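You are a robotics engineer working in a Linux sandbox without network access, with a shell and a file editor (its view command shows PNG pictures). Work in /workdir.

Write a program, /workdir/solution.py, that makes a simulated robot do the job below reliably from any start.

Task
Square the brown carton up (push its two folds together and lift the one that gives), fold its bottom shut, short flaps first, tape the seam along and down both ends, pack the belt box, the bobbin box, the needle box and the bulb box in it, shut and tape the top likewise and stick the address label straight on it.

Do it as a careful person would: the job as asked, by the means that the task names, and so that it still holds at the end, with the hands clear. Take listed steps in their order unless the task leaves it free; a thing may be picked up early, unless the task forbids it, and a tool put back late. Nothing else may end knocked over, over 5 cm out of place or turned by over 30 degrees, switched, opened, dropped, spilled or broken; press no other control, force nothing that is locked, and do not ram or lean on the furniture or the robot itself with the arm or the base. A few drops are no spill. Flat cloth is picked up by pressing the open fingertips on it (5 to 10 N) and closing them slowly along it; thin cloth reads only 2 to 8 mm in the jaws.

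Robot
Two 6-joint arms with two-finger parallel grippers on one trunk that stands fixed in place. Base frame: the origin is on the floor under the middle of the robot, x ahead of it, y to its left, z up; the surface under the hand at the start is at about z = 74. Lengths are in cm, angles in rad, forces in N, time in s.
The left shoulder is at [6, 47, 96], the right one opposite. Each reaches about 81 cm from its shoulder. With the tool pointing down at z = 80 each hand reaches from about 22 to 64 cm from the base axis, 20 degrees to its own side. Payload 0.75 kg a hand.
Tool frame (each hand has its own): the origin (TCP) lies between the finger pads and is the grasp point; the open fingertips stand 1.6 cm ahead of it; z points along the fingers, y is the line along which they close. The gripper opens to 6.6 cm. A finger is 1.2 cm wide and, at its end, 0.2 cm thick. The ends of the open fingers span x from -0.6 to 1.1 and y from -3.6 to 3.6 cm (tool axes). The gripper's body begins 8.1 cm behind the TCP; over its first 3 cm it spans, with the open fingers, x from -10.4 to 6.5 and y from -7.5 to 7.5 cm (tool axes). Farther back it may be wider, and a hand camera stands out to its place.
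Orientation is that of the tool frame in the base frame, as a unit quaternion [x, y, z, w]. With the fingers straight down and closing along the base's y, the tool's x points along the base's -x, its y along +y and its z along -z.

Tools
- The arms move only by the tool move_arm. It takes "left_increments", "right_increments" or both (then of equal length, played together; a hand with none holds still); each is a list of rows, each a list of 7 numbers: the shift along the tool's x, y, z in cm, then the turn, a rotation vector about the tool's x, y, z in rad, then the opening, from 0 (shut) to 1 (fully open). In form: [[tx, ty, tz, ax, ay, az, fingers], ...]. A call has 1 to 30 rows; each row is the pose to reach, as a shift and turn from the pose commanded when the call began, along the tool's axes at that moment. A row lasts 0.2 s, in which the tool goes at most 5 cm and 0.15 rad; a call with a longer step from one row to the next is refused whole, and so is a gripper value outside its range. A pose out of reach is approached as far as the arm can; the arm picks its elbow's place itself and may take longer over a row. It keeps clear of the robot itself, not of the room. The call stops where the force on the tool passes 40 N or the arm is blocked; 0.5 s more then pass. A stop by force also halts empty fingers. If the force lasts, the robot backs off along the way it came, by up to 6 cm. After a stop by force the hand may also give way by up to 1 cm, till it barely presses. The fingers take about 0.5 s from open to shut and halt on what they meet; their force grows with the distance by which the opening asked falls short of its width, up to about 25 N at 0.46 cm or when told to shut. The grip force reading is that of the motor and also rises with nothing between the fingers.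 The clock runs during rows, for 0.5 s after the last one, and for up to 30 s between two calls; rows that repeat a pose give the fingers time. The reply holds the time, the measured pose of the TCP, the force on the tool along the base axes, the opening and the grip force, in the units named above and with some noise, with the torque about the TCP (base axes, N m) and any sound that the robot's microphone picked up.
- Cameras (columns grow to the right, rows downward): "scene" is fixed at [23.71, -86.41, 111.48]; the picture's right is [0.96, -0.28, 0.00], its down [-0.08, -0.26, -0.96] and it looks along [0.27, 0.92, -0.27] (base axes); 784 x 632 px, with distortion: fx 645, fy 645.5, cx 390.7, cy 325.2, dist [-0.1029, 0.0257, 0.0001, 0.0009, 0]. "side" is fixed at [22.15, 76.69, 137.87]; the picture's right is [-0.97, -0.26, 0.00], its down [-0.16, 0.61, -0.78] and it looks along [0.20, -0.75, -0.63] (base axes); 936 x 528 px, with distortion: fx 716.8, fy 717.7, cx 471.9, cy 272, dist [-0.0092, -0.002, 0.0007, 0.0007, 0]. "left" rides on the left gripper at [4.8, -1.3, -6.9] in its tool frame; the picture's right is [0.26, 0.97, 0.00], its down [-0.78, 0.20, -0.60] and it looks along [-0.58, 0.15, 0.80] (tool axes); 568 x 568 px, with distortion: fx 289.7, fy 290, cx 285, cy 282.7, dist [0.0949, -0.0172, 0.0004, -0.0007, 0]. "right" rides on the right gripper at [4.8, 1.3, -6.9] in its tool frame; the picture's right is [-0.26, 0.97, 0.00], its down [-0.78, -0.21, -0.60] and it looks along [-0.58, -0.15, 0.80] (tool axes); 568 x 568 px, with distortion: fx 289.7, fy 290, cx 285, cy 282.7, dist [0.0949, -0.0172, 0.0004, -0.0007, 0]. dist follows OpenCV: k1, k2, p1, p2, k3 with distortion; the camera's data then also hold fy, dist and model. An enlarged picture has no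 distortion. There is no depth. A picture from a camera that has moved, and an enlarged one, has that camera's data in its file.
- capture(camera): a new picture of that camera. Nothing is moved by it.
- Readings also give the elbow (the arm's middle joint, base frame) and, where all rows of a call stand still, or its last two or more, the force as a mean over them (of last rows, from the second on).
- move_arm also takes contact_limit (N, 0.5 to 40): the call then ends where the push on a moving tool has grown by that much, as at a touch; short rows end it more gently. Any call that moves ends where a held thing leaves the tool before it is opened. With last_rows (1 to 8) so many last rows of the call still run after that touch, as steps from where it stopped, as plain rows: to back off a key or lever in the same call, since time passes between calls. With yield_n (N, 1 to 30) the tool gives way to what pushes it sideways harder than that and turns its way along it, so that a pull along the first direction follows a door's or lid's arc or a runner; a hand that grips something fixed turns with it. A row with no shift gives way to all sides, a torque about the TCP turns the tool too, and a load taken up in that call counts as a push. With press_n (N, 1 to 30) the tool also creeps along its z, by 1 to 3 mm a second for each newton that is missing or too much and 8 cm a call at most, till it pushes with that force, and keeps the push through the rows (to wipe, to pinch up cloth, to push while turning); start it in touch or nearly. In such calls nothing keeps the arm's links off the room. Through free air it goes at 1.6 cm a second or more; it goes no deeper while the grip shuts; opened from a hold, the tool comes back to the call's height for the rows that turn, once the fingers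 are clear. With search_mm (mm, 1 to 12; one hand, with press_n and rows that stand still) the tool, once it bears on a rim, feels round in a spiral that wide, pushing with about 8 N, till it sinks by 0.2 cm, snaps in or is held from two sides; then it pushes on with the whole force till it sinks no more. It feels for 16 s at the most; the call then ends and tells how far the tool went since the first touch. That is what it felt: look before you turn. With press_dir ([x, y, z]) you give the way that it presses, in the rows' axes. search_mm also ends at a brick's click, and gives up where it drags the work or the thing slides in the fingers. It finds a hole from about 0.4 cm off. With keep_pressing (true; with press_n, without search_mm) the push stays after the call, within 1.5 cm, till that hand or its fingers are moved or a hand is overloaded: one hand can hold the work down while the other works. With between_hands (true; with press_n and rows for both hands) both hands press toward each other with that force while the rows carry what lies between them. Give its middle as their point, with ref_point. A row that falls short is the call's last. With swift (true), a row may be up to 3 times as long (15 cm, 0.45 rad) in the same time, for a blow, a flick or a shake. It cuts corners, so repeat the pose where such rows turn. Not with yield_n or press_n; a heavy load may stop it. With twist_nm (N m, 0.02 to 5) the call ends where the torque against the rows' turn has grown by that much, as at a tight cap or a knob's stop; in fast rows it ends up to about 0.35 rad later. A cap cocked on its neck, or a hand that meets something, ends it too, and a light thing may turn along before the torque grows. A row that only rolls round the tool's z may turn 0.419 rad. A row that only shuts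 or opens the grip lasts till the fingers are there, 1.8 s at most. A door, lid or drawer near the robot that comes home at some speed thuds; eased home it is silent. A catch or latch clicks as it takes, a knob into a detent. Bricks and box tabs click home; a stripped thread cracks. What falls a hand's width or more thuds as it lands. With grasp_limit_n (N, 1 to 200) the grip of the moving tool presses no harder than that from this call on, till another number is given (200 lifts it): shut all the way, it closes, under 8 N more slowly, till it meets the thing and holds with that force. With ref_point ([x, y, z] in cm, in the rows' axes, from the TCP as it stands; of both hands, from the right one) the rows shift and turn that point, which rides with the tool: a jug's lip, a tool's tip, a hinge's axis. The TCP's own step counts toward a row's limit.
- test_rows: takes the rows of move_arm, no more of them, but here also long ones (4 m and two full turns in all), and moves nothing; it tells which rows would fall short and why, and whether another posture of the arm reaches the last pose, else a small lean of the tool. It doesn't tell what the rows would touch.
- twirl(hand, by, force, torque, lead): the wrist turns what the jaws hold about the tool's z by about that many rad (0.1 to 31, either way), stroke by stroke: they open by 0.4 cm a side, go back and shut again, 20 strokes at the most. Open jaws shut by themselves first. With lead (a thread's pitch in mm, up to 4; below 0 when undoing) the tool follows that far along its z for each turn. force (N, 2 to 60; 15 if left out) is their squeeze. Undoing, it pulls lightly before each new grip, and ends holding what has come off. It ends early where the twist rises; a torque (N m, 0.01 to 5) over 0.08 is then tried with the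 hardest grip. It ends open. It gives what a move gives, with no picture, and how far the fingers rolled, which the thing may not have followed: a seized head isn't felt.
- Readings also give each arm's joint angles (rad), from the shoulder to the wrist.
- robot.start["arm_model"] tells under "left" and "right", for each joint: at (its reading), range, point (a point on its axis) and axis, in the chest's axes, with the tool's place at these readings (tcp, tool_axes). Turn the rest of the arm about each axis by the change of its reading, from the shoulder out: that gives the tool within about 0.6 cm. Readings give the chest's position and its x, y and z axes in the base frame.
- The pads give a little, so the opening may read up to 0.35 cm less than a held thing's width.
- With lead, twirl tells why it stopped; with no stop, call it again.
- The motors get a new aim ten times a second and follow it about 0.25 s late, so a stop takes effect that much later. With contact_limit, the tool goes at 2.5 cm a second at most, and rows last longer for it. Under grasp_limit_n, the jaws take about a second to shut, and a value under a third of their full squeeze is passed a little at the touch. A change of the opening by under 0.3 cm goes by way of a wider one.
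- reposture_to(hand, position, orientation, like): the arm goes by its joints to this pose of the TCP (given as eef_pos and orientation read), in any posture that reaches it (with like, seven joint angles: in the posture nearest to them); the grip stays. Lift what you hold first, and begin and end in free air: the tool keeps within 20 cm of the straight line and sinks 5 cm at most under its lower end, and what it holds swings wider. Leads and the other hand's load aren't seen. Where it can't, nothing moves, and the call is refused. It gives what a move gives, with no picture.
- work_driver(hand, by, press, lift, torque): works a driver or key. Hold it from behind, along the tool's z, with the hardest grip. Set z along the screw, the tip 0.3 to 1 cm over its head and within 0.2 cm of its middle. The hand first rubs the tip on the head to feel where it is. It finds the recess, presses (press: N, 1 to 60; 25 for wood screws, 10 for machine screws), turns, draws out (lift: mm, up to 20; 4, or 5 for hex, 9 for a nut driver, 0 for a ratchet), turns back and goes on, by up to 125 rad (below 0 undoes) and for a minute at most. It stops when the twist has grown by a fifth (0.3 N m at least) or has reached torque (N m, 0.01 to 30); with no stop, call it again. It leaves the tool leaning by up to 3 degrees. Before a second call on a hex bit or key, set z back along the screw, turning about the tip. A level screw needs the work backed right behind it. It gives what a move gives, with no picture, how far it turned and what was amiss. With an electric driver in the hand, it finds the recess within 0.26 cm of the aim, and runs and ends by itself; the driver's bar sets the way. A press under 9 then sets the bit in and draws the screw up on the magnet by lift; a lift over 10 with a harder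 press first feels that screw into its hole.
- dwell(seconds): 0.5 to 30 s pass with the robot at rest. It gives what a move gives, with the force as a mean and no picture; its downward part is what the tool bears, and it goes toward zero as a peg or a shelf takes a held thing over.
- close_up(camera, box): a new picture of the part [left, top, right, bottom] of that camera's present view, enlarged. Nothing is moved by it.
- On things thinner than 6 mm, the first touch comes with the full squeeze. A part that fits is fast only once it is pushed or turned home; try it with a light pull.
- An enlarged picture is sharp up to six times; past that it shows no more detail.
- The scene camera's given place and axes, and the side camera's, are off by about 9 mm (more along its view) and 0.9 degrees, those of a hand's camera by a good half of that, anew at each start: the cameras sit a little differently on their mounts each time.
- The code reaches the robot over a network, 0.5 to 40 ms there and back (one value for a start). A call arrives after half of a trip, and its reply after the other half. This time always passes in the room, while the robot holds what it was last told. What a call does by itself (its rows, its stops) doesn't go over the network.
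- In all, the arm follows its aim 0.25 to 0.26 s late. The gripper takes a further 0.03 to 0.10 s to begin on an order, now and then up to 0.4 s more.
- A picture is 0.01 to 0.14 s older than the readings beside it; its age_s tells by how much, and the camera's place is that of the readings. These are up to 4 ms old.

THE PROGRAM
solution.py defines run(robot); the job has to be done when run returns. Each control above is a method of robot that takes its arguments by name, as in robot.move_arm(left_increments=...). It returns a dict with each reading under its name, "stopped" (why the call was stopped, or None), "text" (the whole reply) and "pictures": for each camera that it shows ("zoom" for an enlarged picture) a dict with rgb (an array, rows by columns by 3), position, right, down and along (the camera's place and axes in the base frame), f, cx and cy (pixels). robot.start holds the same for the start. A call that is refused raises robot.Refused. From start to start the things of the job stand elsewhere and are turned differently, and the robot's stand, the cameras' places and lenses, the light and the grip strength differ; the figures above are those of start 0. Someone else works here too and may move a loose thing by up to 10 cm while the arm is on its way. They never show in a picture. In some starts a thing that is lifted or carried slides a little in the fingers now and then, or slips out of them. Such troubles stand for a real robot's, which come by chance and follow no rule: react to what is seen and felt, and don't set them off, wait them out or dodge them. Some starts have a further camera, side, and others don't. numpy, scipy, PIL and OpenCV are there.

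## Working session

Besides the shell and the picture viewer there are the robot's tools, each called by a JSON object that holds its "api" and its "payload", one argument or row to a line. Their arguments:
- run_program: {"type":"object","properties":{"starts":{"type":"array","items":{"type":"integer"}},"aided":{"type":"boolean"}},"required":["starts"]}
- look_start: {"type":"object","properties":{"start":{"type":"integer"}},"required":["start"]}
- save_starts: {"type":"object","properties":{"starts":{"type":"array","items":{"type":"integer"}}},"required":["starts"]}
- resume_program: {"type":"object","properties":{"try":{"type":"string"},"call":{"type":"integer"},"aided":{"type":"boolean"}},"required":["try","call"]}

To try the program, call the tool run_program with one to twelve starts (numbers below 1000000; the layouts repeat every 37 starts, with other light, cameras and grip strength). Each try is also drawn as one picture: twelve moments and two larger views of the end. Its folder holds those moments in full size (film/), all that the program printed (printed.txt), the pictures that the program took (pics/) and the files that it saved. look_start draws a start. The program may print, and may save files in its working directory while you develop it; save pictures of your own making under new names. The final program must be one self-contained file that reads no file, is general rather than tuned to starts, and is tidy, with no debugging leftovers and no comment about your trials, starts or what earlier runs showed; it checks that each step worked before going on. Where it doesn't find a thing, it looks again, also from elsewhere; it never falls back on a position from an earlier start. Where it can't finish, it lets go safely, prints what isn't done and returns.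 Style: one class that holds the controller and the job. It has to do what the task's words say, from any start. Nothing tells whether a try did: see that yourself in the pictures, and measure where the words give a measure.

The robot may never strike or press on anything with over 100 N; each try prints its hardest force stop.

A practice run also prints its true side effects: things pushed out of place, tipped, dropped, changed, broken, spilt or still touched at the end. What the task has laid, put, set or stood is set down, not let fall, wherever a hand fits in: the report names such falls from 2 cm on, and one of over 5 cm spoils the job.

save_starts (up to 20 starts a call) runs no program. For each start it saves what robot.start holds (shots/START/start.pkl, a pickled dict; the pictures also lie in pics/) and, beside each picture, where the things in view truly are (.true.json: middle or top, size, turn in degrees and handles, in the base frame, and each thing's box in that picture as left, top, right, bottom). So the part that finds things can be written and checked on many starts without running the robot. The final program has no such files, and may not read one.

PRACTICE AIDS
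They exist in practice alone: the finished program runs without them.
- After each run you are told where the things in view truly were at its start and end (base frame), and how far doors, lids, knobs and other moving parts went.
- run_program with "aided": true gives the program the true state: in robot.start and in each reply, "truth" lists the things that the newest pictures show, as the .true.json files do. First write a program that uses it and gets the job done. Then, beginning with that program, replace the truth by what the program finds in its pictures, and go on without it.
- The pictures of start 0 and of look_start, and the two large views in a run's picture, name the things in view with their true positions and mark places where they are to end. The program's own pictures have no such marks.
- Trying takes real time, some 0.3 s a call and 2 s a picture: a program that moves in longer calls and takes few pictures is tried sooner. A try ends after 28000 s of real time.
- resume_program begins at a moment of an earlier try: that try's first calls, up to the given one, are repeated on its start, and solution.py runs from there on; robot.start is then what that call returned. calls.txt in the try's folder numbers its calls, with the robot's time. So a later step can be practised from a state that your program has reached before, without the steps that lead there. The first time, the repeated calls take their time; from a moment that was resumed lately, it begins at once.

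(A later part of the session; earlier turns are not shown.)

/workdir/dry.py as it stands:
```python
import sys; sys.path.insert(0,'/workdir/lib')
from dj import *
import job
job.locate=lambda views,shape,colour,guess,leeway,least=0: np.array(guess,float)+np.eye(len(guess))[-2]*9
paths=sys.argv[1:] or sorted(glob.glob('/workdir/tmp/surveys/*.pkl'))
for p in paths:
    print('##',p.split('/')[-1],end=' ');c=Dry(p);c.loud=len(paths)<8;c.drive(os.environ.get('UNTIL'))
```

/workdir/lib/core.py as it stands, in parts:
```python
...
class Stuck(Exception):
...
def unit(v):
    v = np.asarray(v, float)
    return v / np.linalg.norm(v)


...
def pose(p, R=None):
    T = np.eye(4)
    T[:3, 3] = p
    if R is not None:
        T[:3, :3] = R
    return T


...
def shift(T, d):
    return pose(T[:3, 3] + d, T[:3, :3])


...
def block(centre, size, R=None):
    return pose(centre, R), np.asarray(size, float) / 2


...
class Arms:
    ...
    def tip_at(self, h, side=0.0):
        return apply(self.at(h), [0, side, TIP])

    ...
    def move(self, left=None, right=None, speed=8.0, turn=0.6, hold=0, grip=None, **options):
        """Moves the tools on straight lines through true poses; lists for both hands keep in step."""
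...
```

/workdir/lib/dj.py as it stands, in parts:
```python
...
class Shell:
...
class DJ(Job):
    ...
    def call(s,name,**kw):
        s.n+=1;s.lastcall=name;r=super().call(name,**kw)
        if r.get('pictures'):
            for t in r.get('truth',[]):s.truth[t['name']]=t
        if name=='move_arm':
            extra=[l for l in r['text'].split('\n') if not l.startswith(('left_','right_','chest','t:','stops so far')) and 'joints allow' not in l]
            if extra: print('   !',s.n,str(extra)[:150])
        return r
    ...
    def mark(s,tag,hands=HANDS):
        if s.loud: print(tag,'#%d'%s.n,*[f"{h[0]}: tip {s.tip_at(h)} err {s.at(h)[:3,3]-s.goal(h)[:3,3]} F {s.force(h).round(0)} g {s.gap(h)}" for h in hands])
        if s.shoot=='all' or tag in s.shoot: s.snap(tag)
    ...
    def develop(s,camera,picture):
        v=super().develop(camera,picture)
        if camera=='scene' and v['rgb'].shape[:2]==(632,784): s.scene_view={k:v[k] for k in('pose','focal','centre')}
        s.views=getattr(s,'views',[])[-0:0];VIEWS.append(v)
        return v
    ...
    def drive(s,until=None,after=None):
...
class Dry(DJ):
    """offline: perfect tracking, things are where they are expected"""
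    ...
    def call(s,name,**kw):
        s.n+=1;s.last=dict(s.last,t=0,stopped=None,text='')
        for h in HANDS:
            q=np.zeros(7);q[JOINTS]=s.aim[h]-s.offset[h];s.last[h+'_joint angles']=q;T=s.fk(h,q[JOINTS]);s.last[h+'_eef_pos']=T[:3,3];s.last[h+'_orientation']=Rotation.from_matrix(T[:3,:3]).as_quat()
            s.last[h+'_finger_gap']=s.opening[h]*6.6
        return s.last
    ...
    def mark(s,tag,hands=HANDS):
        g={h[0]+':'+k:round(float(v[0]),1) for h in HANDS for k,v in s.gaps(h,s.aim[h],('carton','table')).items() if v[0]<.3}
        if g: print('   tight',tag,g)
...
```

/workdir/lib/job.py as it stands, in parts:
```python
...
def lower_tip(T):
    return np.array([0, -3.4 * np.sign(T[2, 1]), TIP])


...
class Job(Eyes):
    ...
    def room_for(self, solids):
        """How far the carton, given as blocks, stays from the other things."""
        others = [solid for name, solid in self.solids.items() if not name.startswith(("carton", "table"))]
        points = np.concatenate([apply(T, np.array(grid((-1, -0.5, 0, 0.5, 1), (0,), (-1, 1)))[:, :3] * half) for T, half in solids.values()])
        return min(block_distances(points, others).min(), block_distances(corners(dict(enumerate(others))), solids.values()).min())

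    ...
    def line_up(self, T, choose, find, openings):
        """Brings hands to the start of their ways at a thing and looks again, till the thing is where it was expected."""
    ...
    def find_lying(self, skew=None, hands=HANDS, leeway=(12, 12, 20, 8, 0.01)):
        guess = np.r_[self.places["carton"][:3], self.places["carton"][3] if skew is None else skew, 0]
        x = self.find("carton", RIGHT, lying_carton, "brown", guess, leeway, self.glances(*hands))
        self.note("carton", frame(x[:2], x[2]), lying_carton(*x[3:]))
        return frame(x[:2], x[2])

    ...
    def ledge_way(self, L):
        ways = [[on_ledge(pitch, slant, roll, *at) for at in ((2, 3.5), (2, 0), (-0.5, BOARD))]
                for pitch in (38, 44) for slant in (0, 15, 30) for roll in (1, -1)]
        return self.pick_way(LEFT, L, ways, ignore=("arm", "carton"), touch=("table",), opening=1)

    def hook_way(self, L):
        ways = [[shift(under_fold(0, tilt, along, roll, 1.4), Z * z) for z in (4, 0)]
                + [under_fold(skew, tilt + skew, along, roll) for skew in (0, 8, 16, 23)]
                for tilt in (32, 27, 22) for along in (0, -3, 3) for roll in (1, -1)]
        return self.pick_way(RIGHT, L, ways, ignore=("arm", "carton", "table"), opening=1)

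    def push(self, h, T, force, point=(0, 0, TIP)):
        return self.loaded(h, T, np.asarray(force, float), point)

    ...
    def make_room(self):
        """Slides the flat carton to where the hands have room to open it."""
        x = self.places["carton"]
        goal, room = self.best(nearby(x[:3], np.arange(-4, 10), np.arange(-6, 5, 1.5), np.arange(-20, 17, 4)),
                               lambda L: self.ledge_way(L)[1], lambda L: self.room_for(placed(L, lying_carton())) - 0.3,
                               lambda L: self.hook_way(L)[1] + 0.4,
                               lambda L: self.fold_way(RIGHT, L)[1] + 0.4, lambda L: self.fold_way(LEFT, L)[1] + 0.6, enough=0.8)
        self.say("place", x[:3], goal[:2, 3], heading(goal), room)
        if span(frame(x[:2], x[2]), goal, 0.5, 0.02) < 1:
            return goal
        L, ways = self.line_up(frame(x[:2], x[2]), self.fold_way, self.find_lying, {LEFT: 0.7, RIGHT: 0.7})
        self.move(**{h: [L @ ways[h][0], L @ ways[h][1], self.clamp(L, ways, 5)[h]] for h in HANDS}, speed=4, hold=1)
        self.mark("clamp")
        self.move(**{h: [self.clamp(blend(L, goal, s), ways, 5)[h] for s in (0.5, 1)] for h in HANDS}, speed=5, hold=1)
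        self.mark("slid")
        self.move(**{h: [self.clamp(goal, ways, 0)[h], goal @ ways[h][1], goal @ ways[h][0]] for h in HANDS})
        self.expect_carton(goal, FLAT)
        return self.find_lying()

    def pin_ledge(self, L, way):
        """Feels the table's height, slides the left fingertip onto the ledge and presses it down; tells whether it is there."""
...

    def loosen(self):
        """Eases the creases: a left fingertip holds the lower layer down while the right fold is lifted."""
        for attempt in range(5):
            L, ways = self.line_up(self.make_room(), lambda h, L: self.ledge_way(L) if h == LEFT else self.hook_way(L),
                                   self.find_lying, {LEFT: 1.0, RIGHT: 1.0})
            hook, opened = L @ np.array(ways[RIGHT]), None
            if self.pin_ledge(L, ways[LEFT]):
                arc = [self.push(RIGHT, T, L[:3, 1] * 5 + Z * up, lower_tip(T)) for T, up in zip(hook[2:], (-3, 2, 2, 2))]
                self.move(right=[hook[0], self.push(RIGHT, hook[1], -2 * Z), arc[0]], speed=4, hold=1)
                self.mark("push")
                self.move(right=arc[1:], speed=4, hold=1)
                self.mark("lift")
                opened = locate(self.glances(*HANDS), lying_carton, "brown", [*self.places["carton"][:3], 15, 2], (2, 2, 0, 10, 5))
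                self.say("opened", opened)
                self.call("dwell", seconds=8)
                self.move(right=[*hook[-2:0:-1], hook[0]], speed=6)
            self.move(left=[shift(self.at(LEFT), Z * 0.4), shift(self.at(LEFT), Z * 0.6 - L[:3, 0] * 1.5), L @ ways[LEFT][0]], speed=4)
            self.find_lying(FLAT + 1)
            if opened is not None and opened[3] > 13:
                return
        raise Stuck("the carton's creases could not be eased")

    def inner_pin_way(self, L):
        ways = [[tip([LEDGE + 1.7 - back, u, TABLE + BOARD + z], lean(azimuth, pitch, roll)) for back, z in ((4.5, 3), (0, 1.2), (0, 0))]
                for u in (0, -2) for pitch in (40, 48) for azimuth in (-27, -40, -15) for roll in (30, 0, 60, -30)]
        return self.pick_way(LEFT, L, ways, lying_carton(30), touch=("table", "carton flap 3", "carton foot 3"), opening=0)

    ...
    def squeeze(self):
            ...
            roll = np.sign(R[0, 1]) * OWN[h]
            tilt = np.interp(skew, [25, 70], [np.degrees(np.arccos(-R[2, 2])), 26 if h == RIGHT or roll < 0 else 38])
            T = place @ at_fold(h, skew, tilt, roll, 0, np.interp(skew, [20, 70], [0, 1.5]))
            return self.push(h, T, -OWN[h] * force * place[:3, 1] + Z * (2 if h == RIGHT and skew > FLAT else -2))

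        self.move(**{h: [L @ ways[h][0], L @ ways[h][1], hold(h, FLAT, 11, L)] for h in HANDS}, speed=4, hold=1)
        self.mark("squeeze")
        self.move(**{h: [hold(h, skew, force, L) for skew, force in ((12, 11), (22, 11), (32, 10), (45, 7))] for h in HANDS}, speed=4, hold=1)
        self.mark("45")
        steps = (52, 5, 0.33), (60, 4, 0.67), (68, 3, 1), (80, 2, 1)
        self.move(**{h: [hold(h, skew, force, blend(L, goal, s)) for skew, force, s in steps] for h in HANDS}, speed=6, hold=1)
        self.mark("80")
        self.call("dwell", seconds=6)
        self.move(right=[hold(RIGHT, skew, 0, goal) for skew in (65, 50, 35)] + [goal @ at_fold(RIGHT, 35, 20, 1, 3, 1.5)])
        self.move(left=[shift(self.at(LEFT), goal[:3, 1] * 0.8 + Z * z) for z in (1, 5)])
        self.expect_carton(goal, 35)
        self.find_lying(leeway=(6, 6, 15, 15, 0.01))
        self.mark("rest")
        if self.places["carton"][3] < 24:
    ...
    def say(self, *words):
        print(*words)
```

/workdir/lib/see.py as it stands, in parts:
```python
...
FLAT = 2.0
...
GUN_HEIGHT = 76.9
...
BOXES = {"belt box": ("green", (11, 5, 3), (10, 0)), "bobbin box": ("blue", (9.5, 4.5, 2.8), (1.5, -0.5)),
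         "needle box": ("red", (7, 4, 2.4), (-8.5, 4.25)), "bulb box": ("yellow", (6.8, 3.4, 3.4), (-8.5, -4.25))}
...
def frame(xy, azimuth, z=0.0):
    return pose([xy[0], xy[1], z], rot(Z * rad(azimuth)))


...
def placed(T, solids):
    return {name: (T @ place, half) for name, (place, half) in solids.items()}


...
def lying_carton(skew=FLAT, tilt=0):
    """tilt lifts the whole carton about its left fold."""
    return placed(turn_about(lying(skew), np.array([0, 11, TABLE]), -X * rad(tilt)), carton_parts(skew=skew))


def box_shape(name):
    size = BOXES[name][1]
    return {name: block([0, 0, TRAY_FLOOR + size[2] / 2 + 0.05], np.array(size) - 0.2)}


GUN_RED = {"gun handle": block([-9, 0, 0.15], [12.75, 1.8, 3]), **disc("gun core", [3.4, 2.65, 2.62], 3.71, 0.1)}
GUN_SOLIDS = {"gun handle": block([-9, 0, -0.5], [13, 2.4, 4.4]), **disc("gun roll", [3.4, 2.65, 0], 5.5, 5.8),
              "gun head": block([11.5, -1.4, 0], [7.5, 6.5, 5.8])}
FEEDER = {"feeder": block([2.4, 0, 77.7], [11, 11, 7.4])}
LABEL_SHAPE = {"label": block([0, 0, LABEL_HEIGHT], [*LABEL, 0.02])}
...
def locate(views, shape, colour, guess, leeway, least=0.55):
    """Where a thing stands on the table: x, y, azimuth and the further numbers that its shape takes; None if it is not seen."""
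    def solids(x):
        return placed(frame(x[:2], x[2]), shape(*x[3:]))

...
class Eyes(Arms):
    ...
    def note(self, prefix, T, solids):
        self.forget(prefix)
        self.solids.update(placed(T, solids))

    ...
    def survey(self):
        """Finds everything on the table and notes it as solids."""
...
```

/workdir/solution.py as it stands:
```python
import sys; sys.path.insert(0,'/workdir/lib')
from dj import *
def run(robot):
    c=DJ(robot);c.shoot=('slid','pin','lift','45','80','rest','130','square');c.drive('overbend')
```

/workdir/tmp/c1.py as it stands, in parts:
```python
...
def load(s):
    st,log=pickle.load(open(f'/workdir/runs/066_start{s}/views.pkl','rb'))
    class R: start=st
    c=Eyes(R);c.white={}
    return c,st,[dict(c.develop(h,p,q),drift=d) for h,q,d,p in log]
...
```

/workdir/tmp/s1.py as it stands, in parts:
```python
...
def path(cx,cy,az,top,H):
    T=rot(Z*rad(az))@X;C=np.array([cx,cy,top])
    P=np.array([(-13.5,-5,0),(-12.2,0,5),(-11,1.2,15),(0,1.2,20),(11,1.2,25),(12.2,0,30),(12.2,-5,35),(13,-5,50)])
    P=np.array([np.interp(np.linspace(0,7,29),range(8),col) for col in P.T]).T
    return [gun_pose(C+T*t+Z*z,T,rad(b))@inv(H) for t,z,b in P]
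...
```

```bash
cd /workdir; cat runs/044_start0/solution.py; grep -n "Kof" -A8 lib/dev.py | head -30; echo ------; cat runs/059_start0/solution.py; echo -----; cat runs/060_start0/solution.py
```

```text
import sys; sys.path.insert(0,'/workdir/lib')
from dev import *
SC=('scene',(160,100,600,480));SD=('side',(350,0,750,300))
def run(robot):
    c=Dev(robot).setup('039_start0/p90')
    try: job(c)
    finally: c.sheet(4,400)
def job(c):
    u,v,A,B=lying(c,((46.6,-8.1),7));B=B-v*3
    RRf=lambda a:axes(-Z*np.cos(a)+u*np.sin(a),-v)
    wall=lambda O,th,r,out:O+r*(-u*np.cos(rad(th))+Z*np.sin(rad(th)))+out*(u*np.sin(rad(th))+Z*np.cos(rad(th)))
    W=lambda th:tip(wall(B,th,12.5,.3),RRf(.45))
    def go(*t,**k): c.move(right=[W(x) for x in t],speed=8,**k)
    go(105,120,130);c.call('dwell',seconds=20);go(120,110,95,80)
    c.solids.pop('carton',0)
    c.move(left=shift(c.goal(LEFT),Z*3-X*1),right=shift(c.goal(RIGHT),Z*8-Y*3),speed=12)
    u,v,A,B=lying(c,((47.0,-7.7),9));M=(A+B)/2
    c.solids['carton']=block(M+Z*7.4,[25.3,22.3,15.3],np.c_[v,u,Z])
    c.solids['tray']=block([42,27,76],[30,20,4]);c.solids['gun']=block([43,-39,77],[31,13,6])
    c.travel(LEFT,tip([30,28,98],axes(-Z+X*.5-Y*.3,Y)),opening=1,margin=1);c.save('square')
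    way=[Kof(M[:2]+([39,-5]-M[:2])*s,9*(1-s),90*s,.2) for s in np.linspace(0,1,10)]+[Kof((39,-5),0,90,-.5)]
    R=axes([np.sin(.26),0,np.cos(.26)],-Y);G=lambda d:tip([0,7.5,-12.65+d],R)
    c.travel(RIGHT,way[0]@G(-2),opening=.6,margin=1);c.settle(RIGHT)
    c.move(right=way[0]@G(3),speed=5);c.move(grip={RIGHT:0},hold=2)
    c.move(right=[k@G(3) for k in way[1:]],turn=.5)
    c.move(grip={RIGHT:.4},hold=1);c.move(right=shift(c.goal(RIGHT),Z*5-Y*3));c.snap('scene');c.shots=[];tr(c,'','left bottom flap','right bottom flap');c.save('stand')
    t=c.truth.get('brown carton',{'centre':[31.7,-5,0],'yaw':-90});n=rot(Z*rad(t['yaw']+90))@X;ctr=np.array(t['centre'],float)+n*7.6;ctr[2]=91.3;a=np.cross(Z,n)
    c.solids['carton']=block(ctr-Z*4.8,[15.3,22.5,25.2])
    def W(h,phi,r,out=.3):
        s=1 if h==RIGHT else -1;f=rad(phi);m=a*s;lam=rad(np.interp(phi,[0,90,135],[45,30,12]))
        return tip(ctr-m*11+n*.5+r*(np.sin(f)*m+np.cos(f)*Z)+out*(np.sin(f)*Z-np.cos(f)*m),axes(-Z+m*np.tan(lam)+n*.15,a))
    for h in HANDS: c.travel(h,W(h,0,6.3,2),opening=0,margin=1)
    c.settle(*HANDS);c.rep('in');c.save('in')
    r=lambda f:np.interp(f,[0,90,135],[6.3,5,4])
    def go(*fs,out=.3): c.move(**{h:[W(h,f,r(f),out) for f in fs] for h in HANDS},speed=5,hold=2)
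    for fs in((10,),(20,),(30,45),(60,75,90)):
        go(*fs);c.rep(fs);c.snap(SC,tag=str(fs[-1]))
    c.save('h90');c.snap(SD)
95:def Kof(xy,yaw,tipping,lift=0):
96-    R=rot(Z*rad(yaw))@rot(Y*rad(tipping))@np.c_[Y,Z,X]
97-    return pose([*xy,TABLE+lift-(COR@R.T)[:,2].min()],R)
98-def tr(c,*names):
99-    for n in names:
100-        t=c.truth.get('brown carton'+(' '+n if n else ''))
101-        if t: print('   ',n,{k:v for k,v in t.items() if k in('centre','pivot','axis','now','top','yaw','tilt')})
102-
103-def lean(az,pitch,roll=0):
------
import sys; sys.path.insert(0,'/workdir/lib')
from job0 import *
SC=('scene',(160,100,700,600));SD=('side',(350,0,750,300))
def run(robot):
    c=Dev(robot).setup('058_start0/back')
    try: job(c)
    finally: c.sheet(4,400)
def job(c):
    K0=frame((41.8,-7.5),147,86.6);K1=frame((38,-2),180,95);K2=frame((39,2),180,79.3)
    F=pose([0,0,0],rot(Y*np.pi))
    def hands(K,d,gap,force):
        R=axes(Y*np.cos(rad(d))-Z*np.sin(rad(d)),X);n=K[:3,1];az=np.degrees(np.arctan2(-n[1],-n[0]))
        o={LEFT:K@tip(-Y*(8.2+gap)+X*1-Z*.5,R),RIGHT:tip(apply(K,Y*(8.2+gap)+X*1-Z*.5),lean(90+(az-90)*.25,35))}
        return {h:c.loaded(h,o[h],n*force*s) for h,s in zip(HANDS,(1,-1))}
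    def go(way,gap=0,force=8,**k):
        ok=c.move(**{h:[hands(K,d,gap,force)[h] for K,d in way] for h in HANDS},**k);c.rep(ok)
    drop(c,'carton');c.solids['carton']=block(apply(K0,[0,0,-3.7]),[22.7,15.7,18],K0[:3,:3])
    D=38
    for h in HANDS: c.travel(h,hands(K0,D,1,0)[h],opening=float(h==LEFT),margin=1.5)
    c.settle(*HANDS);c.snap(SC,tag='in');c.save('in');c.rep()
    go([(K0,D)],force=0,speed=4);go([(K0,D)],speed=4,hold=1)
    go([(shift(K0,Z*3),D)],speed=6);c.snap(SC,tag='lift')
    go([(blend(shift(K0,Z*3),K1,s),35) for s in(.33,.67,1)]);c.snap(SC,tag='mid')
    for aa in((15,30,45),(60,75,90),(105,120,135),(150,165,180)):
        go([(K1@pose([0,0,0],rot(Y*rad(a))),35*np.cos(rad(a))) for a in aa]);c.snap(SC,tag=str(aa[-1]))
    go([(blend(K1,shift(K2,Z*3),s)@F,-35) for s in(.5,1)]);c.snap(SC,tag='low');print(c.truth.get('brown carton'))
    go([(shift(K2,-Z*.3)@F,-35)],speed=4,hold=1);go([(K2@F,-35)],force=0);go([(K2@F,-35)],force=0,gap=2);c.snap(SC,tag='set');c.save('set')
-----
import sys; sys.path.insert(0,'/workdir/lib')
from job0 import *
SC=('scene',(160,160,560,500));SD=('side',(400,100,760,400))
def run(robot):
    c=Dev(robot).setup('059_start0/set')
    try: job(c)
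    finally: c.sheet(4,400)
BOX={'needle':((33.5,30.6),2,(7,4,2.4)),'bobbin':((43.8,26.5),-89,(9.5,4.5,2.8)),'belt':((52.2,27.6),-84,(11,5,3)),'bulb':((34.1,22.1),7,(6.8,3.4,3.4))}
def job(c):
    K=frame((39.35,2.5),181,79.3);dry=isinstance(c.robot,Fake)
    drop(c,'carton');c.solids.update(parts(K));c.solids['tray']=block([42.3,26.9,74.6],[30,20,1.2],rot(Z*rad(4)))
    for n,(p,a,s) in BOX.items(): c.solids['box '+n]=block([*p,74.4+s[2]/2],s,rot(Z*rad(a)))
    def W(h,phi,up=0):
        s=-1 if h==LEFT else 1
        return tip(apply(flap(K,1,s,phi),[0,-.5,5.5])+Z*up,K[:3,:3]@lean(-90*s,55))
    c.move(left=shift(c.goal(LEFT),Z*4+Y*2),right=shift(c.goal(RIGHT),Z*4-Y*2))
    for h in HANDS: c.travel(h,W(h,25,4),opening=0,margin=1.5)
    c.settle(*HANDS)
    c.move(**{h:W(h,25) for h in HANDS});c.rep('in');c.snap(SC,tag='in')
    c.move(**{h:[W(h,f) for f in(0,-25,-50,-75)] for h in HANDS},hold=5);c.rep('out');c.snap(SC,tag='out')
    c.move(**{h:[W(h,-45),W(h,-15),W(h,-10,6)] for h in HANDS});c.snap(SC,SD,tag='free')
    c.solids.update(parts(K,0,-35));c.travel(RIGHT,tip([35,-30,100],lean(30,70)),opening=1);c.save('spread')
    for name,slot,side,e,tilt,floor in(('needle',6.3,1.9,1,24,0),('bobbin',-6.3,1.3,1.6,24,0),('belt',0,1,1.9,0,0),('bulb',0,1.9,1,0,3)):
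        p,a,s=BOX[name];B=frame(p,a,74.4+s[2]/2)
        G=tip([e,0,s[2]/2-1.6],lean(0,70));own=c.solids.pop('box '+name);op=min(1,(s[1]+1.8)/6.6)
        print(name,'pick',worst(c,LEFT,[shift(B@G,Z*z) for z in(0,3,8)],opening=op))
        lift=(s[1]*np.sin(rad(tilt))+s[2]*np.cos(rad(tilt)))/2
        P=K@pose([slot,side,-4.55+floor+lift+.2],rot(Y*rad(-tilt*np.sign(slot)))@rot(Z*np.pi/2))
        print(name,'place',worst(c,LEFT,[shift(P@G,Z*z) for z in(0,3,6,9,12,15,19)],opening=(s[1]+.8)/6.6))
        c.solids['box '+name]=own
        c.travel(LEFT,shift(B@G,Z*5),opening=op,margin=1.5);c.settle(LEFT);c.solids.pop('box '+name)
        c.move(left=B@G,speed=5);c.move(grip={LEFT:0},hold=5,grasp_limit_n=12);c.rep('grip',[LEFT])
        c.move(left=shift(B@G,Z*6));c.load[LEFT]=np.array([[*apply(inv(G),[x,0,0]),2.6] for x in(-s[0]/2+2,0,s[0]/2-2)])
        I=shift(P@G,-K[:3,0]*slot*.3);c.travel(LEFT,shift(I,Z*18),margin=1.5);c.settle(LEFT);c.snap(SD,tag='over');print(c.truth.get(name+' box'),apply(c.at(LEFT)@inv(G),[0,0,0]))
        c.move(left=[shift(I,Z*2),shift(P@G,Z*1),P@G],hold=1);c.rep('down',[LEFT]);c.snap(SD,tag='down');print(c.truth.get(name+' box'),P[:3,3])
        c.move(grip={LEFT:(s[1]+.8)/6.6},hold=2);c.load[LEFT]=np.zeros((0,4));c.move(left=[shift(P@G,Z*2.5),shift(I,Z*5),shift(I,Z*17)]);c.snap('left',tag='up');print(c.truth.get(name+' box'))
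        c.solids['box '+name]=block(apply(K,[slot,side,-4.55+floor+s[2]/2]),s,K[:3,:3]@rot(Z*np.pi/2));c.save(name)
```

```bash
cd /workdir; python - <<'E'
import pickle,numpy as np
L=pickle.load(open('tmp/layouts.pkl','rb'))
print(type(L),len(L))
k=list(L)[0] if isinstance(L,dict) else 0
print(L[k].keys() if isinstance(L[k],dict) else L[k])
for s in range(37):
    d=L[s]
    def f(n):
        t=d.get(n)
        if t is None: return '-'
        c=t.get('centre') or t.get('top')
        return '%5.1f %5.1f %4.0f'%(c[0],c[1],t.get('yaw',0))
    print(s,' | '.join(f(n) for n in ('brown carton','tray','tape gun','address label')))
E
```

```text
<class 'dict'> 40
dict_keys(['brown carton', 'belt box', 'brown carton inside', 'bobbin box', 'needle box', 'bulb box', 'address label', 'brown carton back bottom flap', 'brown carton right bottom flap', 'brown carton back wall', 'brown carton front bottom flap', 'brown carton right wall', 'brown carton left bottom flap', 'order tray', 'brown carton left wall', 'brown carton back top flap'])
0  46.5   1.4  -87 | - | - |  67.2 -27.2 -101
1  43.5  -1.1  -92 | - | - |  68.3 -31.3  -83
2  45.4 -12.1  -90 | - | - |  67.3 -37.2  -77
3  49.9   3.3  -92 | - | - |  71.2 -20.6  -88
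4  44.6  -8.4  -91 | - | - |  69.3 -35.8  -99
5  40.1   0.1  -79 | - | - |  61.9 -27.4  -90
6  43.2   4.2  -81 | - | - |  66.7 -21.8 -110
7  43.9  -7.6  -75 | - | - |  67.2 -35.8  -83
8  41.4  -3.0  -90 | - | - |  66.7 -27.9  -87
9  44.4  -8.7  -84 | - | - |  65.0 -36.5  -82
10  41.4  -8.0  -90 | - | - |  66.8 -30.6  -87
11  43.6   0.7  -90 | - | - |  64.3 -25.8  -98
12  42.7   3.0  -92 | - | - |  64.3 -21.2  -85
13  39.6   4.1  -90 | - | - |  64.1 -25.7  -83
14  45.7  -0.9  -88 | - | - |  67.2 -27.6  -80
15  46.3  -6.3  -91 | - | - |  65.7 -32.5  -88
16  37.7  -2.9  -90 | - | - |  61.8 -31.4  -81
17  48.5  -5.5  -86 | - | - |  73.2 -31.2  -99
18  40.9  11.7  -85 | - | - |  58.7 -15.1  -86
19  43.2  -9.0  -82 | - | - |  65.7 -36.3  -92
20  44.4  -8.4 -105 | - | - |  67.5 -35.7  -91
21  48.6   8.5  -89 | - | - |  69.4 -16.5  -87
22  47.5  -1.9  -96 | - | - |  69.9 -26.5  -79
23  45.7   6.5  -80 | - | - |  67.5 -20.4  -98
24  43.6  -1.1  -82 | - | - |  64.5 -26.0  -81
25  43.7  -5.8  -82 | - | - |  63.7 -30.2  -91
26  48.5  -2.5  -83 | - | - |  72.6 -30.1  -87
27  37.2  -3.2  -95 | - | - |  58.8 -30.8  -84
28  44.6  -0.2  -86 | - | - |  66.5 -26.5  -86
29  39.2  -0.7  -82 | - | - |  61.0 -26.1 -102
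30  44.1 -12.6  -91 | - | - |  66.7 -35.4  -92
31  48.1   4.3  -83 | - | - |  72.6 -21.9  -90
32  43.5  -1.4  -93 | - | - |  65.2 -25.3  -99
33  39.4   5.1  -99 | - | - |  58.8 -21.2  -85
34  43.7  -2.3  -87 | - | - |  66.3 -27.5  -83
35  44.2   6.9  -95 | - | - |  62.8 -19.5  -90
36  44.0  -8.9  -89 | - | - |  65.2 -38.1  -92
```

```bash
cd /workdir; ls shots/3 shots/3/pics; python - <<'E'
import pickle,numpy as np,json,glob
L=pickle.load(open('tmp/layouts.pkl','rb'))
for s in range(37):
    d=L[s]
    def f(n):
        t=d.get(n)
        if t is None: return '      -         '
        c=t.get('centre') or t.get('top')
        return '%5.1f %5.1f %4.0f'%(c[0],c[1],t.get('yaw',0))
    print(s,' | '.join(f(n) for n in ('order tray','tape gun')),[k for k in d if not k.startswith('brown') and 'box' not in k and k not in('order tray','address label')])
import sys;sys.path.insert(0,'lib')
from dj import *
d=pickle.load(open('runs/067_start3/survey.pkl','rb'));print(d['places']);print({k:(v[0][:3,3],v[1]) for k,v in d['solids'].items() if not k.startswith(('carton','gun roll'))})
E
```

```text
shots/3:
pics
start.pkl

shots/3/pics:
000_left.json
000_left.png
000_left.true.json
000_right.json
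000_right.png
000_right.true.json
000_scene.json
000_scene.png
000_scene.true.json
000_side.json
000_side.png
000_side.true.json
0  42.3  26.9  -86 |       -          []
1  40.6  22.9  -90 |       -          []
2  41.9  18.2  -79 |       -          []
3       -          |       -          []
4  44.4  17.3  -81 |       -          []
5  39.3  24.8  -91 |       -          []
6  42.8  34.2  -97 |       -          []
7       -          |       -          []
8  41.9  26.9  -98 |       -          []
9       -          |       -          []
10       -          |       -          []
11  41.8  26.1  -96 |       -          []
12  41.9  31.5  -89 |       -          []
13  41.9  27.5  -91 |       -          []
14  43.1  25.7  -90 |       -          []
15       -          |       -          []
16  39.4  23.0  -77 |       -          []
17  45.8  23.4  -91 |       -          []
18  37.7  35.9  -86 |       -          []
19  41.6  18.6  -90 |       -          []
20  43.8  17.4  -88 |       -          []
21  49.3  37.0  -90 |       -          []
22  46.7  26.2  -93 |       -          []
23  40.9  33.7  -91 |       -          []
24  43.3  26.7  -92 |       -          []
25  44.8  21.1  -93 |       -          []
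26  46.7  22.9  -98 |       -          []
27       -          |       -          []
28  40.3  28.6  -91 |       -          []
29  39.4  26.6  -83 |       -          []
30  42.1  17.1  -87 |       -          []
31  48.5  30.7  -89 |       -          []
32  41.4  24.9  -91 |       -          []
33  37.8  31.8  -88 |       -          []
34  43.6  26.9  -99 |       -          []
35  41.8  31.4  -90 |       -          []
36       -          |       -          []
{'carton': array([49.3,  2.8, -2.3,  2. ]), 'belt box': array([59.4, 30.2, 89.7]), 'bobbin box': array([50.8, 30.3, 84.8]), 'needle box': array([41. , 35.2, -5.1]), 'bulb box': array([40.6, 27.1,  4.4]), 'tape gun': array([ 57. , -41.4,   9.5]), 'address label': array([ 70.5, -21.7,   0. ])}
{'table': (array([70.,  0., 69.]), array([ 47., 150.,   5.])), 'platform': (array([-10. ,   0. ,  73.5]), array([28.5, 65. , 10. ])), 'card': (array([83.3,  8.8, 74. ]), array([16., 22., 28.])), 'belt box': (array([59.4, 30.2, 75.9]), array([5.5, 2.5, 1.5])), 'bobbin box': (array([50.8, 30.3, 75.8]), array([4.8, 2.2, 1.4])), 'needle box': (array([41. , 35.2, 75.6]), array([3.5, 2. , 1.2])), 'bulb box': (array([40.6, 27.1, 76.1]), array([3.4, 1.7, 1.7])), 'tray': (array([49.3, 30.8, 74. ]), array([15.2, 10.2,  1.3])), 'gun handle': (array([ 48.1, -42.9,  76.4]), array([6.5, 1.2, 2.2])), 'gun head': (array([ 68.5, -40.8,  76.9]), array([3.8, 3.2, 2.9])), 'feeder': (array([ 72.9, -21.7,  77.7]), array([5.5, 5.5, 3.7])), "feeder's label": (array([ 70.5, -21.7,  81.5]), array([5.7, 3.8, 0. ]))}
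```

```bash
cd /workdir; python - <<'E'
import json,glob,collections
C=collections.Counter()
for f in glob.glob('shots/*/pics/*.true.json'):
    d=json.load(open(f))
    d=d if isinstance(d,list) else d.get('things',d)
    for t in d: C[t['name'] if isinstance(t,dict) else t]+=1
print(C)
E
grep -h -i "gun" runs/067_start3/*.txt | head -3; ls tmp | head -80
```

```text
Counter({'brown carton': 160, 'belt box': 160, 'brown carton inside': 160, 'bobbin box': 160, 'needle box': 160, 'bulb box': 160, 'address label': 160, 'brown carton back bottom flap': 160, 'brown carton front bottom flap': 160, 'brown carton back wall': 160, 'brown carton left bottom flap': 160, 'brown carton left wall': 160, 'brown carton right bottom flap': 140, 'order tray': 128, 'brown carton right wall': 112, 'brown carton back top flap': 92, 'brown carton left top flap': 92, 'brown carton front top flap': 64, 'brown carton right top flap': 12})
  T red tape gun [57.5, -39.2, 76.9] 10.0
c1.py
c1_0.pkl
c1_7.pkl
c2.py
c3.py
cal.pkl
g.png
g1.py
g2.py
g3.py
lay.png
layouts.pkl
m.png
m2.png
o1.py
o2.py
pics.pkl
s1.py
s2.py
s3.py
sv.py
v1.py
v2.py
```

```bash
cd /workdir; mkdir -p tmp/surveys; cat > tmp/mk.py <<'E'
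import sys;sys.path.insert(0,'/workdir/lib')
from dj import *
L=pickle.load(open('/workdir/tmp/layouts.pkl','rb'))
for st in range(37):
    d=L[st];start=pickle.load(open(f'/workdir/shots/{st}/start.pkl','rb'))
    e=Eyes(Shell(start));views=[e.develop(k,start['pictures'][k]) for k in('scene',)]
    c=Dry('/workdir/runs/067_start3/survey.pkl')
    def P(n):
        t=d[n];return np.r_[(t.get('centre') or t.get('top'))[:2],t['yaw']]
    x,y,a=P('brown carton')+[0,0,90];c.places['carton']=np.r_[x,y,a,FLAT]
    g=locate(views,lambda: placed(pose(Z * GUN_HEIGHT), GUN_RED),'red',(x-2,y-44,0),(14,16,40),.3)
    if g is None: print('no gun');g=np.array([x,y-42,0])
    c.places['tape gun']=g;c.note('gun',frame(g[:2],g[2],GUN_HEIGHT),GUN_SOLIDS)
    l=P('address label')+[0,0,90];c.places['address label']=l;c.note("feeder", frame(l[:2], l[2]), {**FEEDER, "feeder's label": LABEL_SHAPE["label"]})
    for n in BOXES:
        b=P(n);c.places[n]=b;c.note(n,frame(b[:2],b[2]),box_shape(n))
    if 'order tray' in d: t=P('order tray')+[0,0,90]
    else:
        v=c.places['belt box'][:2]-(c.places['needle box'][:2]+c.places['bulb box'][:2])/2;t=np.r_[c.places['belt box'][:2]-unit(v)*10,np.degrees(np.arctan2(v[1],v[0]))]
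    c.solids['tray']=block([*t[:2],TABLE],[30.5,20.5,2.6],rot(Z*rad(t[2])))
    c.solids["card"] = block([x + 34, y + 6, TABLE], [32, 44, 56]);c.note("carton", frame((x, y), a), lying_carton())
    print(st,'carton',np.r_[x,y,a],'gun',g,'label',l,'tray',t)
    pickle.dump({k:v for k,v in c.__dict__.items() if k not in('robot','shots','last','truth')},open(f'/workdir/tmp/surveys/{st:02d}.pkl','wb'))
E
python tmp/mk.py
```

```text
0 carton [46.5  1.4  3. ] gun [ 43.2 -39.9 -11.5] label [ 67.2 -27.2 -11. ] tray [42.3 26.9  4. ]
no gun
1 carton [43.5 -1.1 -2. ] gun [ 43.5 -43.1   0. ] label [ 68.3 -31.3   7. ] tray [40.6 22.9  0. ]
2 carton [ 45.4 -12.1   0. ] gun [ 46.2 -56.9   0.5] label [ 67.3 -37.2  13. ] tray [41.9 18.2 11. ]
3 carton [49.9  3.3 -2. ] gun [ 53.5 -41.4  40.9] label [ 71.2 -20.6   2. ] tray [49.5 31.2 -2.3]
4 carton [44.6 -8.4 -1. ] gun [ 48.4 -64.5  39.5] label [ 69.3 -35.8  -9. ] tray [44.4 17.3  9. ]
5 carton [40.1  0.1 11. ] gun [ 38.9 -42.6 -12.8] label [ 61.9 -27.4   0. ] tray [39.3 24.8 -1. ]
6 carton [43.2  4.2  9. ] gun [ 30.9 -44.    7.7] label [ 66.7 -21.8 -20. ] tray [42.8 34.2 -7. ]
no gun
7 carton [43.9 -7.6 15. ] gun [ 43.9 -49.6   0. ] label [ 67.2 -35.8   7. ] tray [43.8 17.3  1.4]
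8 carton [41.4 -3.   0. ] gun [ 46.4 -39.5   4.8] label [ 66.7 -27.9   3. ] tray [41.9 26.9 -8. ]
9 carton [44.4 -8.7  6. ] gun [ 45.5 -55.6  16.2] label [ 65.  -36.5   8. ] tray [44.9 14.5  0.2]
10 carton [41.4 -8.   0. ] gun [ 36.4 -48.4  37.3] label [ 66.8 -30.6   3. ] tray [43.4 24.1 10.9]
11 carton [43.6  0.7  0. ] gun [ 38.3 -45.7  37.8] label [ 64.3 -25.8  -8. ] tray [41.8 26.1 -6. ]
12 carton [42.7  3.  -2. ] gun [ 51.2 -41.    0.5] label [ 64.3 -21.2   5. ] tray [41.9 31.5  1. ]
13 carton [39.6  4.1  0. ] gun [ 34.5 -37.2  40.2] label [ 64.1 -25.7   7. ] tray [41.9 27.5 -1. ]
14 carton [45.7 -0.9  2. ] gun [ 44.  -45.2  -3.6] label [ 67.2 -27.6  10. ] tray [43.1 25.7  0. ]
15 carton [46.3 -6.3 -1. ] gun [ 41.  -33.6  32.2] label [ 65.7 -32.5   2. ] tray [ 45.8  29.6 173.6]
16 carton [37.7 -2.9  0. ] gun [ 28.3 -39.1  41.8] label [ 61.8 -31.4   9. ] tray [39.4 23.  13. ]
17 carton [48.5 -5.5  4. ] gun [ 39.8 -40.5  39.8] label [ 73.2 -31.2  -9. ] tray [45.8 23.4 -1. ]
18 carton [40.9 11.7  5. ] gun [ 26.6 -17.7 -24.4] label [ 58.7 -15.1   4. ] tray [37.7 35.9  4. ]
19 carton [43.2 -9.   8. ] gun [ 33.8 -43.7  33.3] label [ 65.7 -36.3  -2. ] tray [41.6 18.6  0. ]
no gun
20 carton [ 44.4  -8.4 -15. ] gun [ 44.4 -50.4   0. ] label [ 67.5 -35.7  -1. ] tray [43.8 17.4  2. ]
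21 carton [48.6  8.5  1. ] gun [ 52.  -34.6  41.5] label [ 69.4 -16.5   3. ] tray [49.3 37.   0. ]
22 carton [47.5 -1.9 -6. ] gun [ 35.  -39.2 -18.5] label [ 69.9 -26.5  11. ] tray [46.7 26.2 -3. ]
23 carton [45.7  6.5 10. ] gun [ 48.1 -42.3   6.4] label [ 67.5 -20.4  -8. ] tray [40.9 33.7 -1. ]
24 carton [43.6 -1.1  8. ] gun [ 36.8 -40.5  39.1] label [ 64.5 -26.    9. ] tray [43.3 26.7 -2. ]
25 carton [43.7 -5.8  8. ] gun [ 46.8 -47.   -0.3] label [ 63.7 -30.2  -1. ] tray [44.8 21.1 -3. ]
26 carton [48.5 -2.5  7. ] gun [ 40.2 -47.8  39.8] label [ 72.6 -30.1   3. ] tray [46.7 22.9 -8. ]
27 carton [37.2 -3.2 -5. ] gun [ 35.8 -53.2  38. ] label [ 58.8 -30.8   6. ] tray [37.8 20.1  1.7]
28 carton [44.6 -0.2  4. ] gun [ 32.8 -37.3 -15.7] label [ 66.5 -26.5   4. ] tray [40.3 28.6 -1. ]
29 carton [39.2 -0.7  8. ] gun [ 41.2 -41.2  -4.1] label [ 61.  -26.1 -12. ] tray [39.4 26.6  7. ]
30 carton [ 44.1 -12.6  -1. ] gun [ 32.2 -54.   39.9] label [ 66.7 -35.4  -2. ] tray [42.1 17.1  3. ]
31 carton [48.1  4.3  7. ] gun [ 40.1 -42.1  16.5] label [ 72.6 -21.9   0. ] tray [48.5 30.7  1. ]
32 carton [43.5 -1.4 -3. ] gun [ 39.6 -35.   41.1] label [ 65.2 -25.3  -9. ] tray [41.4 24.9 -1. ]
33 carton [39.4  5.1 -9. ] gun [ 47.1 -45.8 -16.5] label [ 58.8 -21.2   5. ] tray [37.8 31.8  2. ]
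34 carton [43.7 -2.3  3. ] gun [ 33.3 -37.2  30.9] label [ 66.3 -27.5   7. ] tray [43.6 26.9 -9. ]
35 carton [44.2  6.9 -5. ] gun [ 32.9 -35.5  14.6] label [ 62.8 -19.5   0. ] tray [41.8 31.4  0. ]
36 carton [44.  -8.9  1. ] gun [ 43.7 -54.4  -3.8] label [ 65.2 -38.1  -2. ] tray [43.6 19.1 -6.8]
```

```bash
cd /workdir; python - <<'E'
import re
s=open('tmp/mk.py').read()
s=s.replace("""    g=locate(views,lambda: placed(pose(Z * GUN_HEIGHT), GUN_RED),'red',(x-2,y-44,0),(14,16,40),.3)
    if g is None: print('no gun');g=np.array([x,y-42,0])
""","""    g=np.array([x,y-42,0])+np.random.default_rng(st).uniform([-4,-2,-12],[8,1,12])
""").replace("    print(st,","    0 and print(st,").replace("    e=Eyes(Shell(start));views=[e.develop(k,start['pictures'][k]) for k in('scene',)]\n","")
open('tmp/mk.py','w').write(s)

s=open('lib/job.py').read()
a=s.index("    def loosen(self):");b=s.index("    def inner_pin_way")
s=s[:a]+'''    def loosen(self):
        """Eases the creases: a left fingertip holds the lower layer down while the right fold is lifted."""
        for attempt in range(4):
            L, ways = self.line_up(self.make_room(), lambda h, L: self.ledge_way(L) if h == LEFT else self.hook_way(L),
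                                   self.find_lying, {LEFT: 1.0, RIGHT: 1.0})
            hook, pinned = L @ np.array(ways[RIGHT]), self.pin_ledge(L, ways[LEFT])
            if pinned:
                arc = [self.push(RIGHT, T, L[:3, 1] * 5 + Z * up, lower_tip(T)) for T, up in zip(hook[2:], (-3, 1, 1, 1))]
                self.move(right=[hook[0], self.push(RIGHT, hook[1], -2 * Z), arc[0]], speed=4, hold=1)
                self.move(right=arc[1:], speed=4, hold=1)
                self.mark("lift")
                self.call("dwell", seconds=10)
                self.move(right=[*hook[-2:0:-1], hook[0]], speed=6)
            self.move(left=[shift(self.at(LEFT), Z * 0.4), shift(self.at(LEFT), Z * 0.6 - L[:3, 0] * 1.5), L @ ways[LEFT][0]], speed=4)
            self.find_lying(FLAT + 1)
            if pinned:
                return
        raise Stuck("the carton's creases could not be eased")

'''+s[b:]
s=s.replace("for skew in (0, 8, 16, 23)]","for skew in (0, 7, 14, 20)]")
s=s.replace("self.room_for(placed(L, lying_carton())) - 0.3,","self.room_for(placed(L, lying_carton())) - 0.3,\n                               lambda L: self.room_for(placed(L, lying_carton(16))) - 0.3,")
s=s.replace('''        self.mark("45")
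''','''        self.mark("45")
        self.say("tips apart", np.linalg.norm(self.tip_at(LEFT) - self.tip_at(RIGHT)))
''')
open('lib/job.py','w').write(s)
E
python tmp/mk.py; UNTIL=overbend python dry.py runs/067_start3/survey.pkl runs/067_start18/survey.pkl
cat > solution.py <<'E'
import sys; sys.path.insert(0,'/workdir/lib')
from dj import *
def run(robot):
    c=DJ(robot);c.shoot=('lift','45','80','rest','inner pin','130','square');c.drive('overbend')
E
```

```text
## survey.pkl    place [49.3  2.8 -2.3] [49.3  2.8] -2.3 0.8
   floor 73.1 pin -2.0
   open at [49. -4.] 4.0 1.0
   tips apart 30.8
   skew [49. -4.  4. 88.  0.]
real 27s
## survey.pkl    place [40.7 12.2  5.2] [44.7 12.2] -6.8 -0.1
   floor 73.4 pin -1.2
   open at [44.  6.] -4.0 0.0
   tips apart 31.6
   tight square {'l:platform': -0.1}
   skew [44.  6. -4. 88.  0.]
real 23s
```

{"api": "resume_program", "payload": {
  "try": "067_start3",
  "call": 58,
  "aided": true
}}

```text
start 3: the program ran to its end; ended at 205 s after 51 calls; force stops 0; side effects: none; picture: runs/070_start3/film.png
truly, at the start (base frame, cm): brown carton middle [49.9, 3.3, 74.2], turned -92.0 degrees; belt box middle [59.5, 30.8, 75.9], turned -90.0 degrees; brown carton inside top [45.4, 3.5, 81.8], turned -92.0 degrees; bobbin box middle [51.0, 30.7, 75.8], turned -95.0 degrees; needle box middle [41.2, 35.8, 75.6], turned -4.0 degrees; bulb box middle [40.8, 27.3, 76.1], turned 1.0 degrees; address label middle [71.2, -20.6, 81.5], turned -88.0 degrees; brown carton back bottom flap middle [40.6, -11.4, 75.1], turned to 0.0 degrees (shut 90.0, open 0.0); brown carton right bottom flap middle [40.9, -14.9, 74.4], turned to -0.0 degrees (shut 90.0, open 0.0); brown carton front bottom flap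 middle [41.0, 3.6, 74.2], turned to 0.0 degrees (shut 90.0, open 0.0); brown carton back wall middle [49.5, -11.6, 75.1], turned to 178.0 degrees (shut 90.0, open 0.0); brown carton left bottom flap middle [41.5, 7.1, 74.8], turned to 0.0 degrees (shut 90.0, open 0.0); brown carton right wall middle [49.4, -15.2, 74.4], turned to 2.0 degrees (shut 90.0, open 0.0); brown carton left wall middle [50.0, 6.8, 74.8], turned to 2.0 degrees (shut 90.0, open 0.0); brown carton back top flap middle [58.3, -11.9, 75.1], turned to 0.0 degrees (shut 90.0, open 0.0); brown carton right top flap middle [57.8, -15.4, 74.4], turned to -0.0 degrees (shut 90.0, open 0.0)
truly, at the end (base frame, cm): brown carton middle [50.4, 0.9, 74.2], turned -86.0 degrees; belt box middle [59.5, 30.8, 75.9], turned -90.0 degrees; brown carton inside top [46.0, 0.6, 81.8], turned -86.0 degrees; bobbin box middle [51.0, 30.7, 75.8], turned -95.0 degrees; needle box middle [41.2, 35.8, 75.6], turned -4.0 degrees; bulb box middle [40.8, 27.3, 76.1], turned 1.0 degrees; address label middle [71.2, -20.6, 81.5], turned -88.0 degrees; brown carton left wall middle [50.2, 4.4, 74.8], turned to 2.0 degrees (shut 90.0, open 0.0); brown carton left bottom flap middle [41.7, 3.8, 74.8], turned to 0.2 degrees (shut 90.0, open 0.0); brown carton left top flap middle [58.7, 5.0, 74.8], turned to 0.0 degrees (shut 90.0, open 0.0); brown carton front bottom flap middle [41.6, 0.3, 74.2], turned to 0.1 degrees (shut 90.0, open 0.0); brown carton front top flap middle [59.3, 1.5, 74.2], turned to 0.1 degrees (shut 90.0, open 0.0); order tray middle [49.5, 31.2, 74.6], turned -92.0 degrees; brown carton back wall middle [51.5, -14.0, 75.1], turned to 178.0 degrees (shut 90.0, open 0.0); brown carton back bottom flap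 middle [42.6, -14.7, 75.1], turned to 0.0 degrees (shut 90.0, open 0.0); brown carton back top flap middle [60.3, -13.4, 75.1], turned to 0.0 degrees (shut 90.0, open 0.0)
truly, parts that move: brown carton back bottom flap turns from 90 (shut) to 0 (open) degrees: 0 at the start, 0 to 0 on the way, 0 at the end; brown carton right bottom flap turns from 90 (shut) to 0 (open) degrees: -0 at the start, -0 to -0 on the way, -0 at the end; brown carton front bottom flap turns from 90 (shut) to 0 (open) degrees: 0 at the start, -0.1 to 0.5 on the way, 0.1 at the end; brown carton back wall turns from 90 (shut) to 0 (open) degrees: 178 at the start, 159.6 to 178 on the way, 178 at the end; brown carton left bottom flap turns from 90 (shut) to 0 (open) degrees: 0 at the start, 0 to 0.7 on the way, 0.2 at the end; brown carton right wall turns from 90 (shut) to 0 (open) degrees: 2 at the start, 2 to 20.4 on the way, 2 at the end; brown carton left wall turns from 90 (shut) to 0 (open) degrees: 2 at the start, 2 to 20.4 on the way, 2 at the end; brown carton back top flap turns from 90 (shut) to 0 (open) degrees: 0 at the start, 0 to 0 on the way, 0 at the end
resume /workdir/runs/067_start3/survey.pkl 0.07
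   place [49.3  2.8 -2.3] [49.3  2.8] -2.3 0.8
edge #70 l: tip [39.5  1.6 77.6] err [-0.1 -0.1  0.1] F [-6. 11.  4.] g 6.6 r: tip [ 48.5 -21.5  80. ] err [0.1 0.  0.2] F [-0. -0. -5.] g 6.6
pin #71 l: tip [39.5  1.9 77. ] err [ 0.3 -1.1  2.1] F [-1. -4. 18.] g 6.43 r: tip [ 48.5 -21.5  80. ] err [0.1 0.  0.2] F [ 1.  1. -4.] g 6.6
   floor 74.12 pin 0.21
lift #73 l: tip [39.7  1.9 77. ] err [ 0.4 -1.   2.1] F [-2. -1. 19.] g 6.46 r: tip [ 48.  -19.4  81.7] err [ 0.3 -1.  -0.7] F [11. -1. -8.] g 6.6
   T lift [50.5, 3.4, 74.8]y-91.0t3 rw:20
== loosen #81 t140
   open at [49. -4.] 4.0 0.95
squeeze #88 l: tip [48.8 10.9 75. ] err [0.7 0.4 0.2] F [-10.   8.   4.] g 4.58 r: tip [ 48.3 -20.7  75.5] err [ 0.5 -0.5  0.2] F [-8. -6.  4.] g 4.58
45 #89 l: tip [48.7 11.1 75. ] err [-0.1 -0.9  0.5] F [10. -9.  0.] g 4.61 r: tip [ 48.5 -17.1  84.8] err [ 0.1 -0.4 -0.3] F [-0. -1. -6.] g 4.6
   T 45 [50.2, 4.6, 74.2]y-91.0t0 rw:2
   tips apart 29.85
80 #91 l: tip [48.6  7.2 75. ] err [0.9 0.1 0.8] F [ 3. -1.  9.] g 4.58 r: tip [ 49.8 -17.6  88.2] err [ 0.  -0.4  0. ] F [-11.  -6.  -0.] g 4.6
   T 80 [50.7, 0.5, 74.2]y-86.0t0 rw:2
rest #107 l: tip [48.7  8.2 79.7] err [ 0.2  0.2 -0.3] F [-2. -1. -4.] g 4.6 r: tip [ 42.3  -6.2 101.3] err [-0.1 -0.2  0.2] F [ -9. -12.  -5.] g 6.6
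   T rest [50.4, 0.9, 74.2]y-86.0t0
STUCK the carton did not open ['squeeze:216']
   T stuck [50.4, 0.9, 74.2]y-86.0t0
real 115s
```

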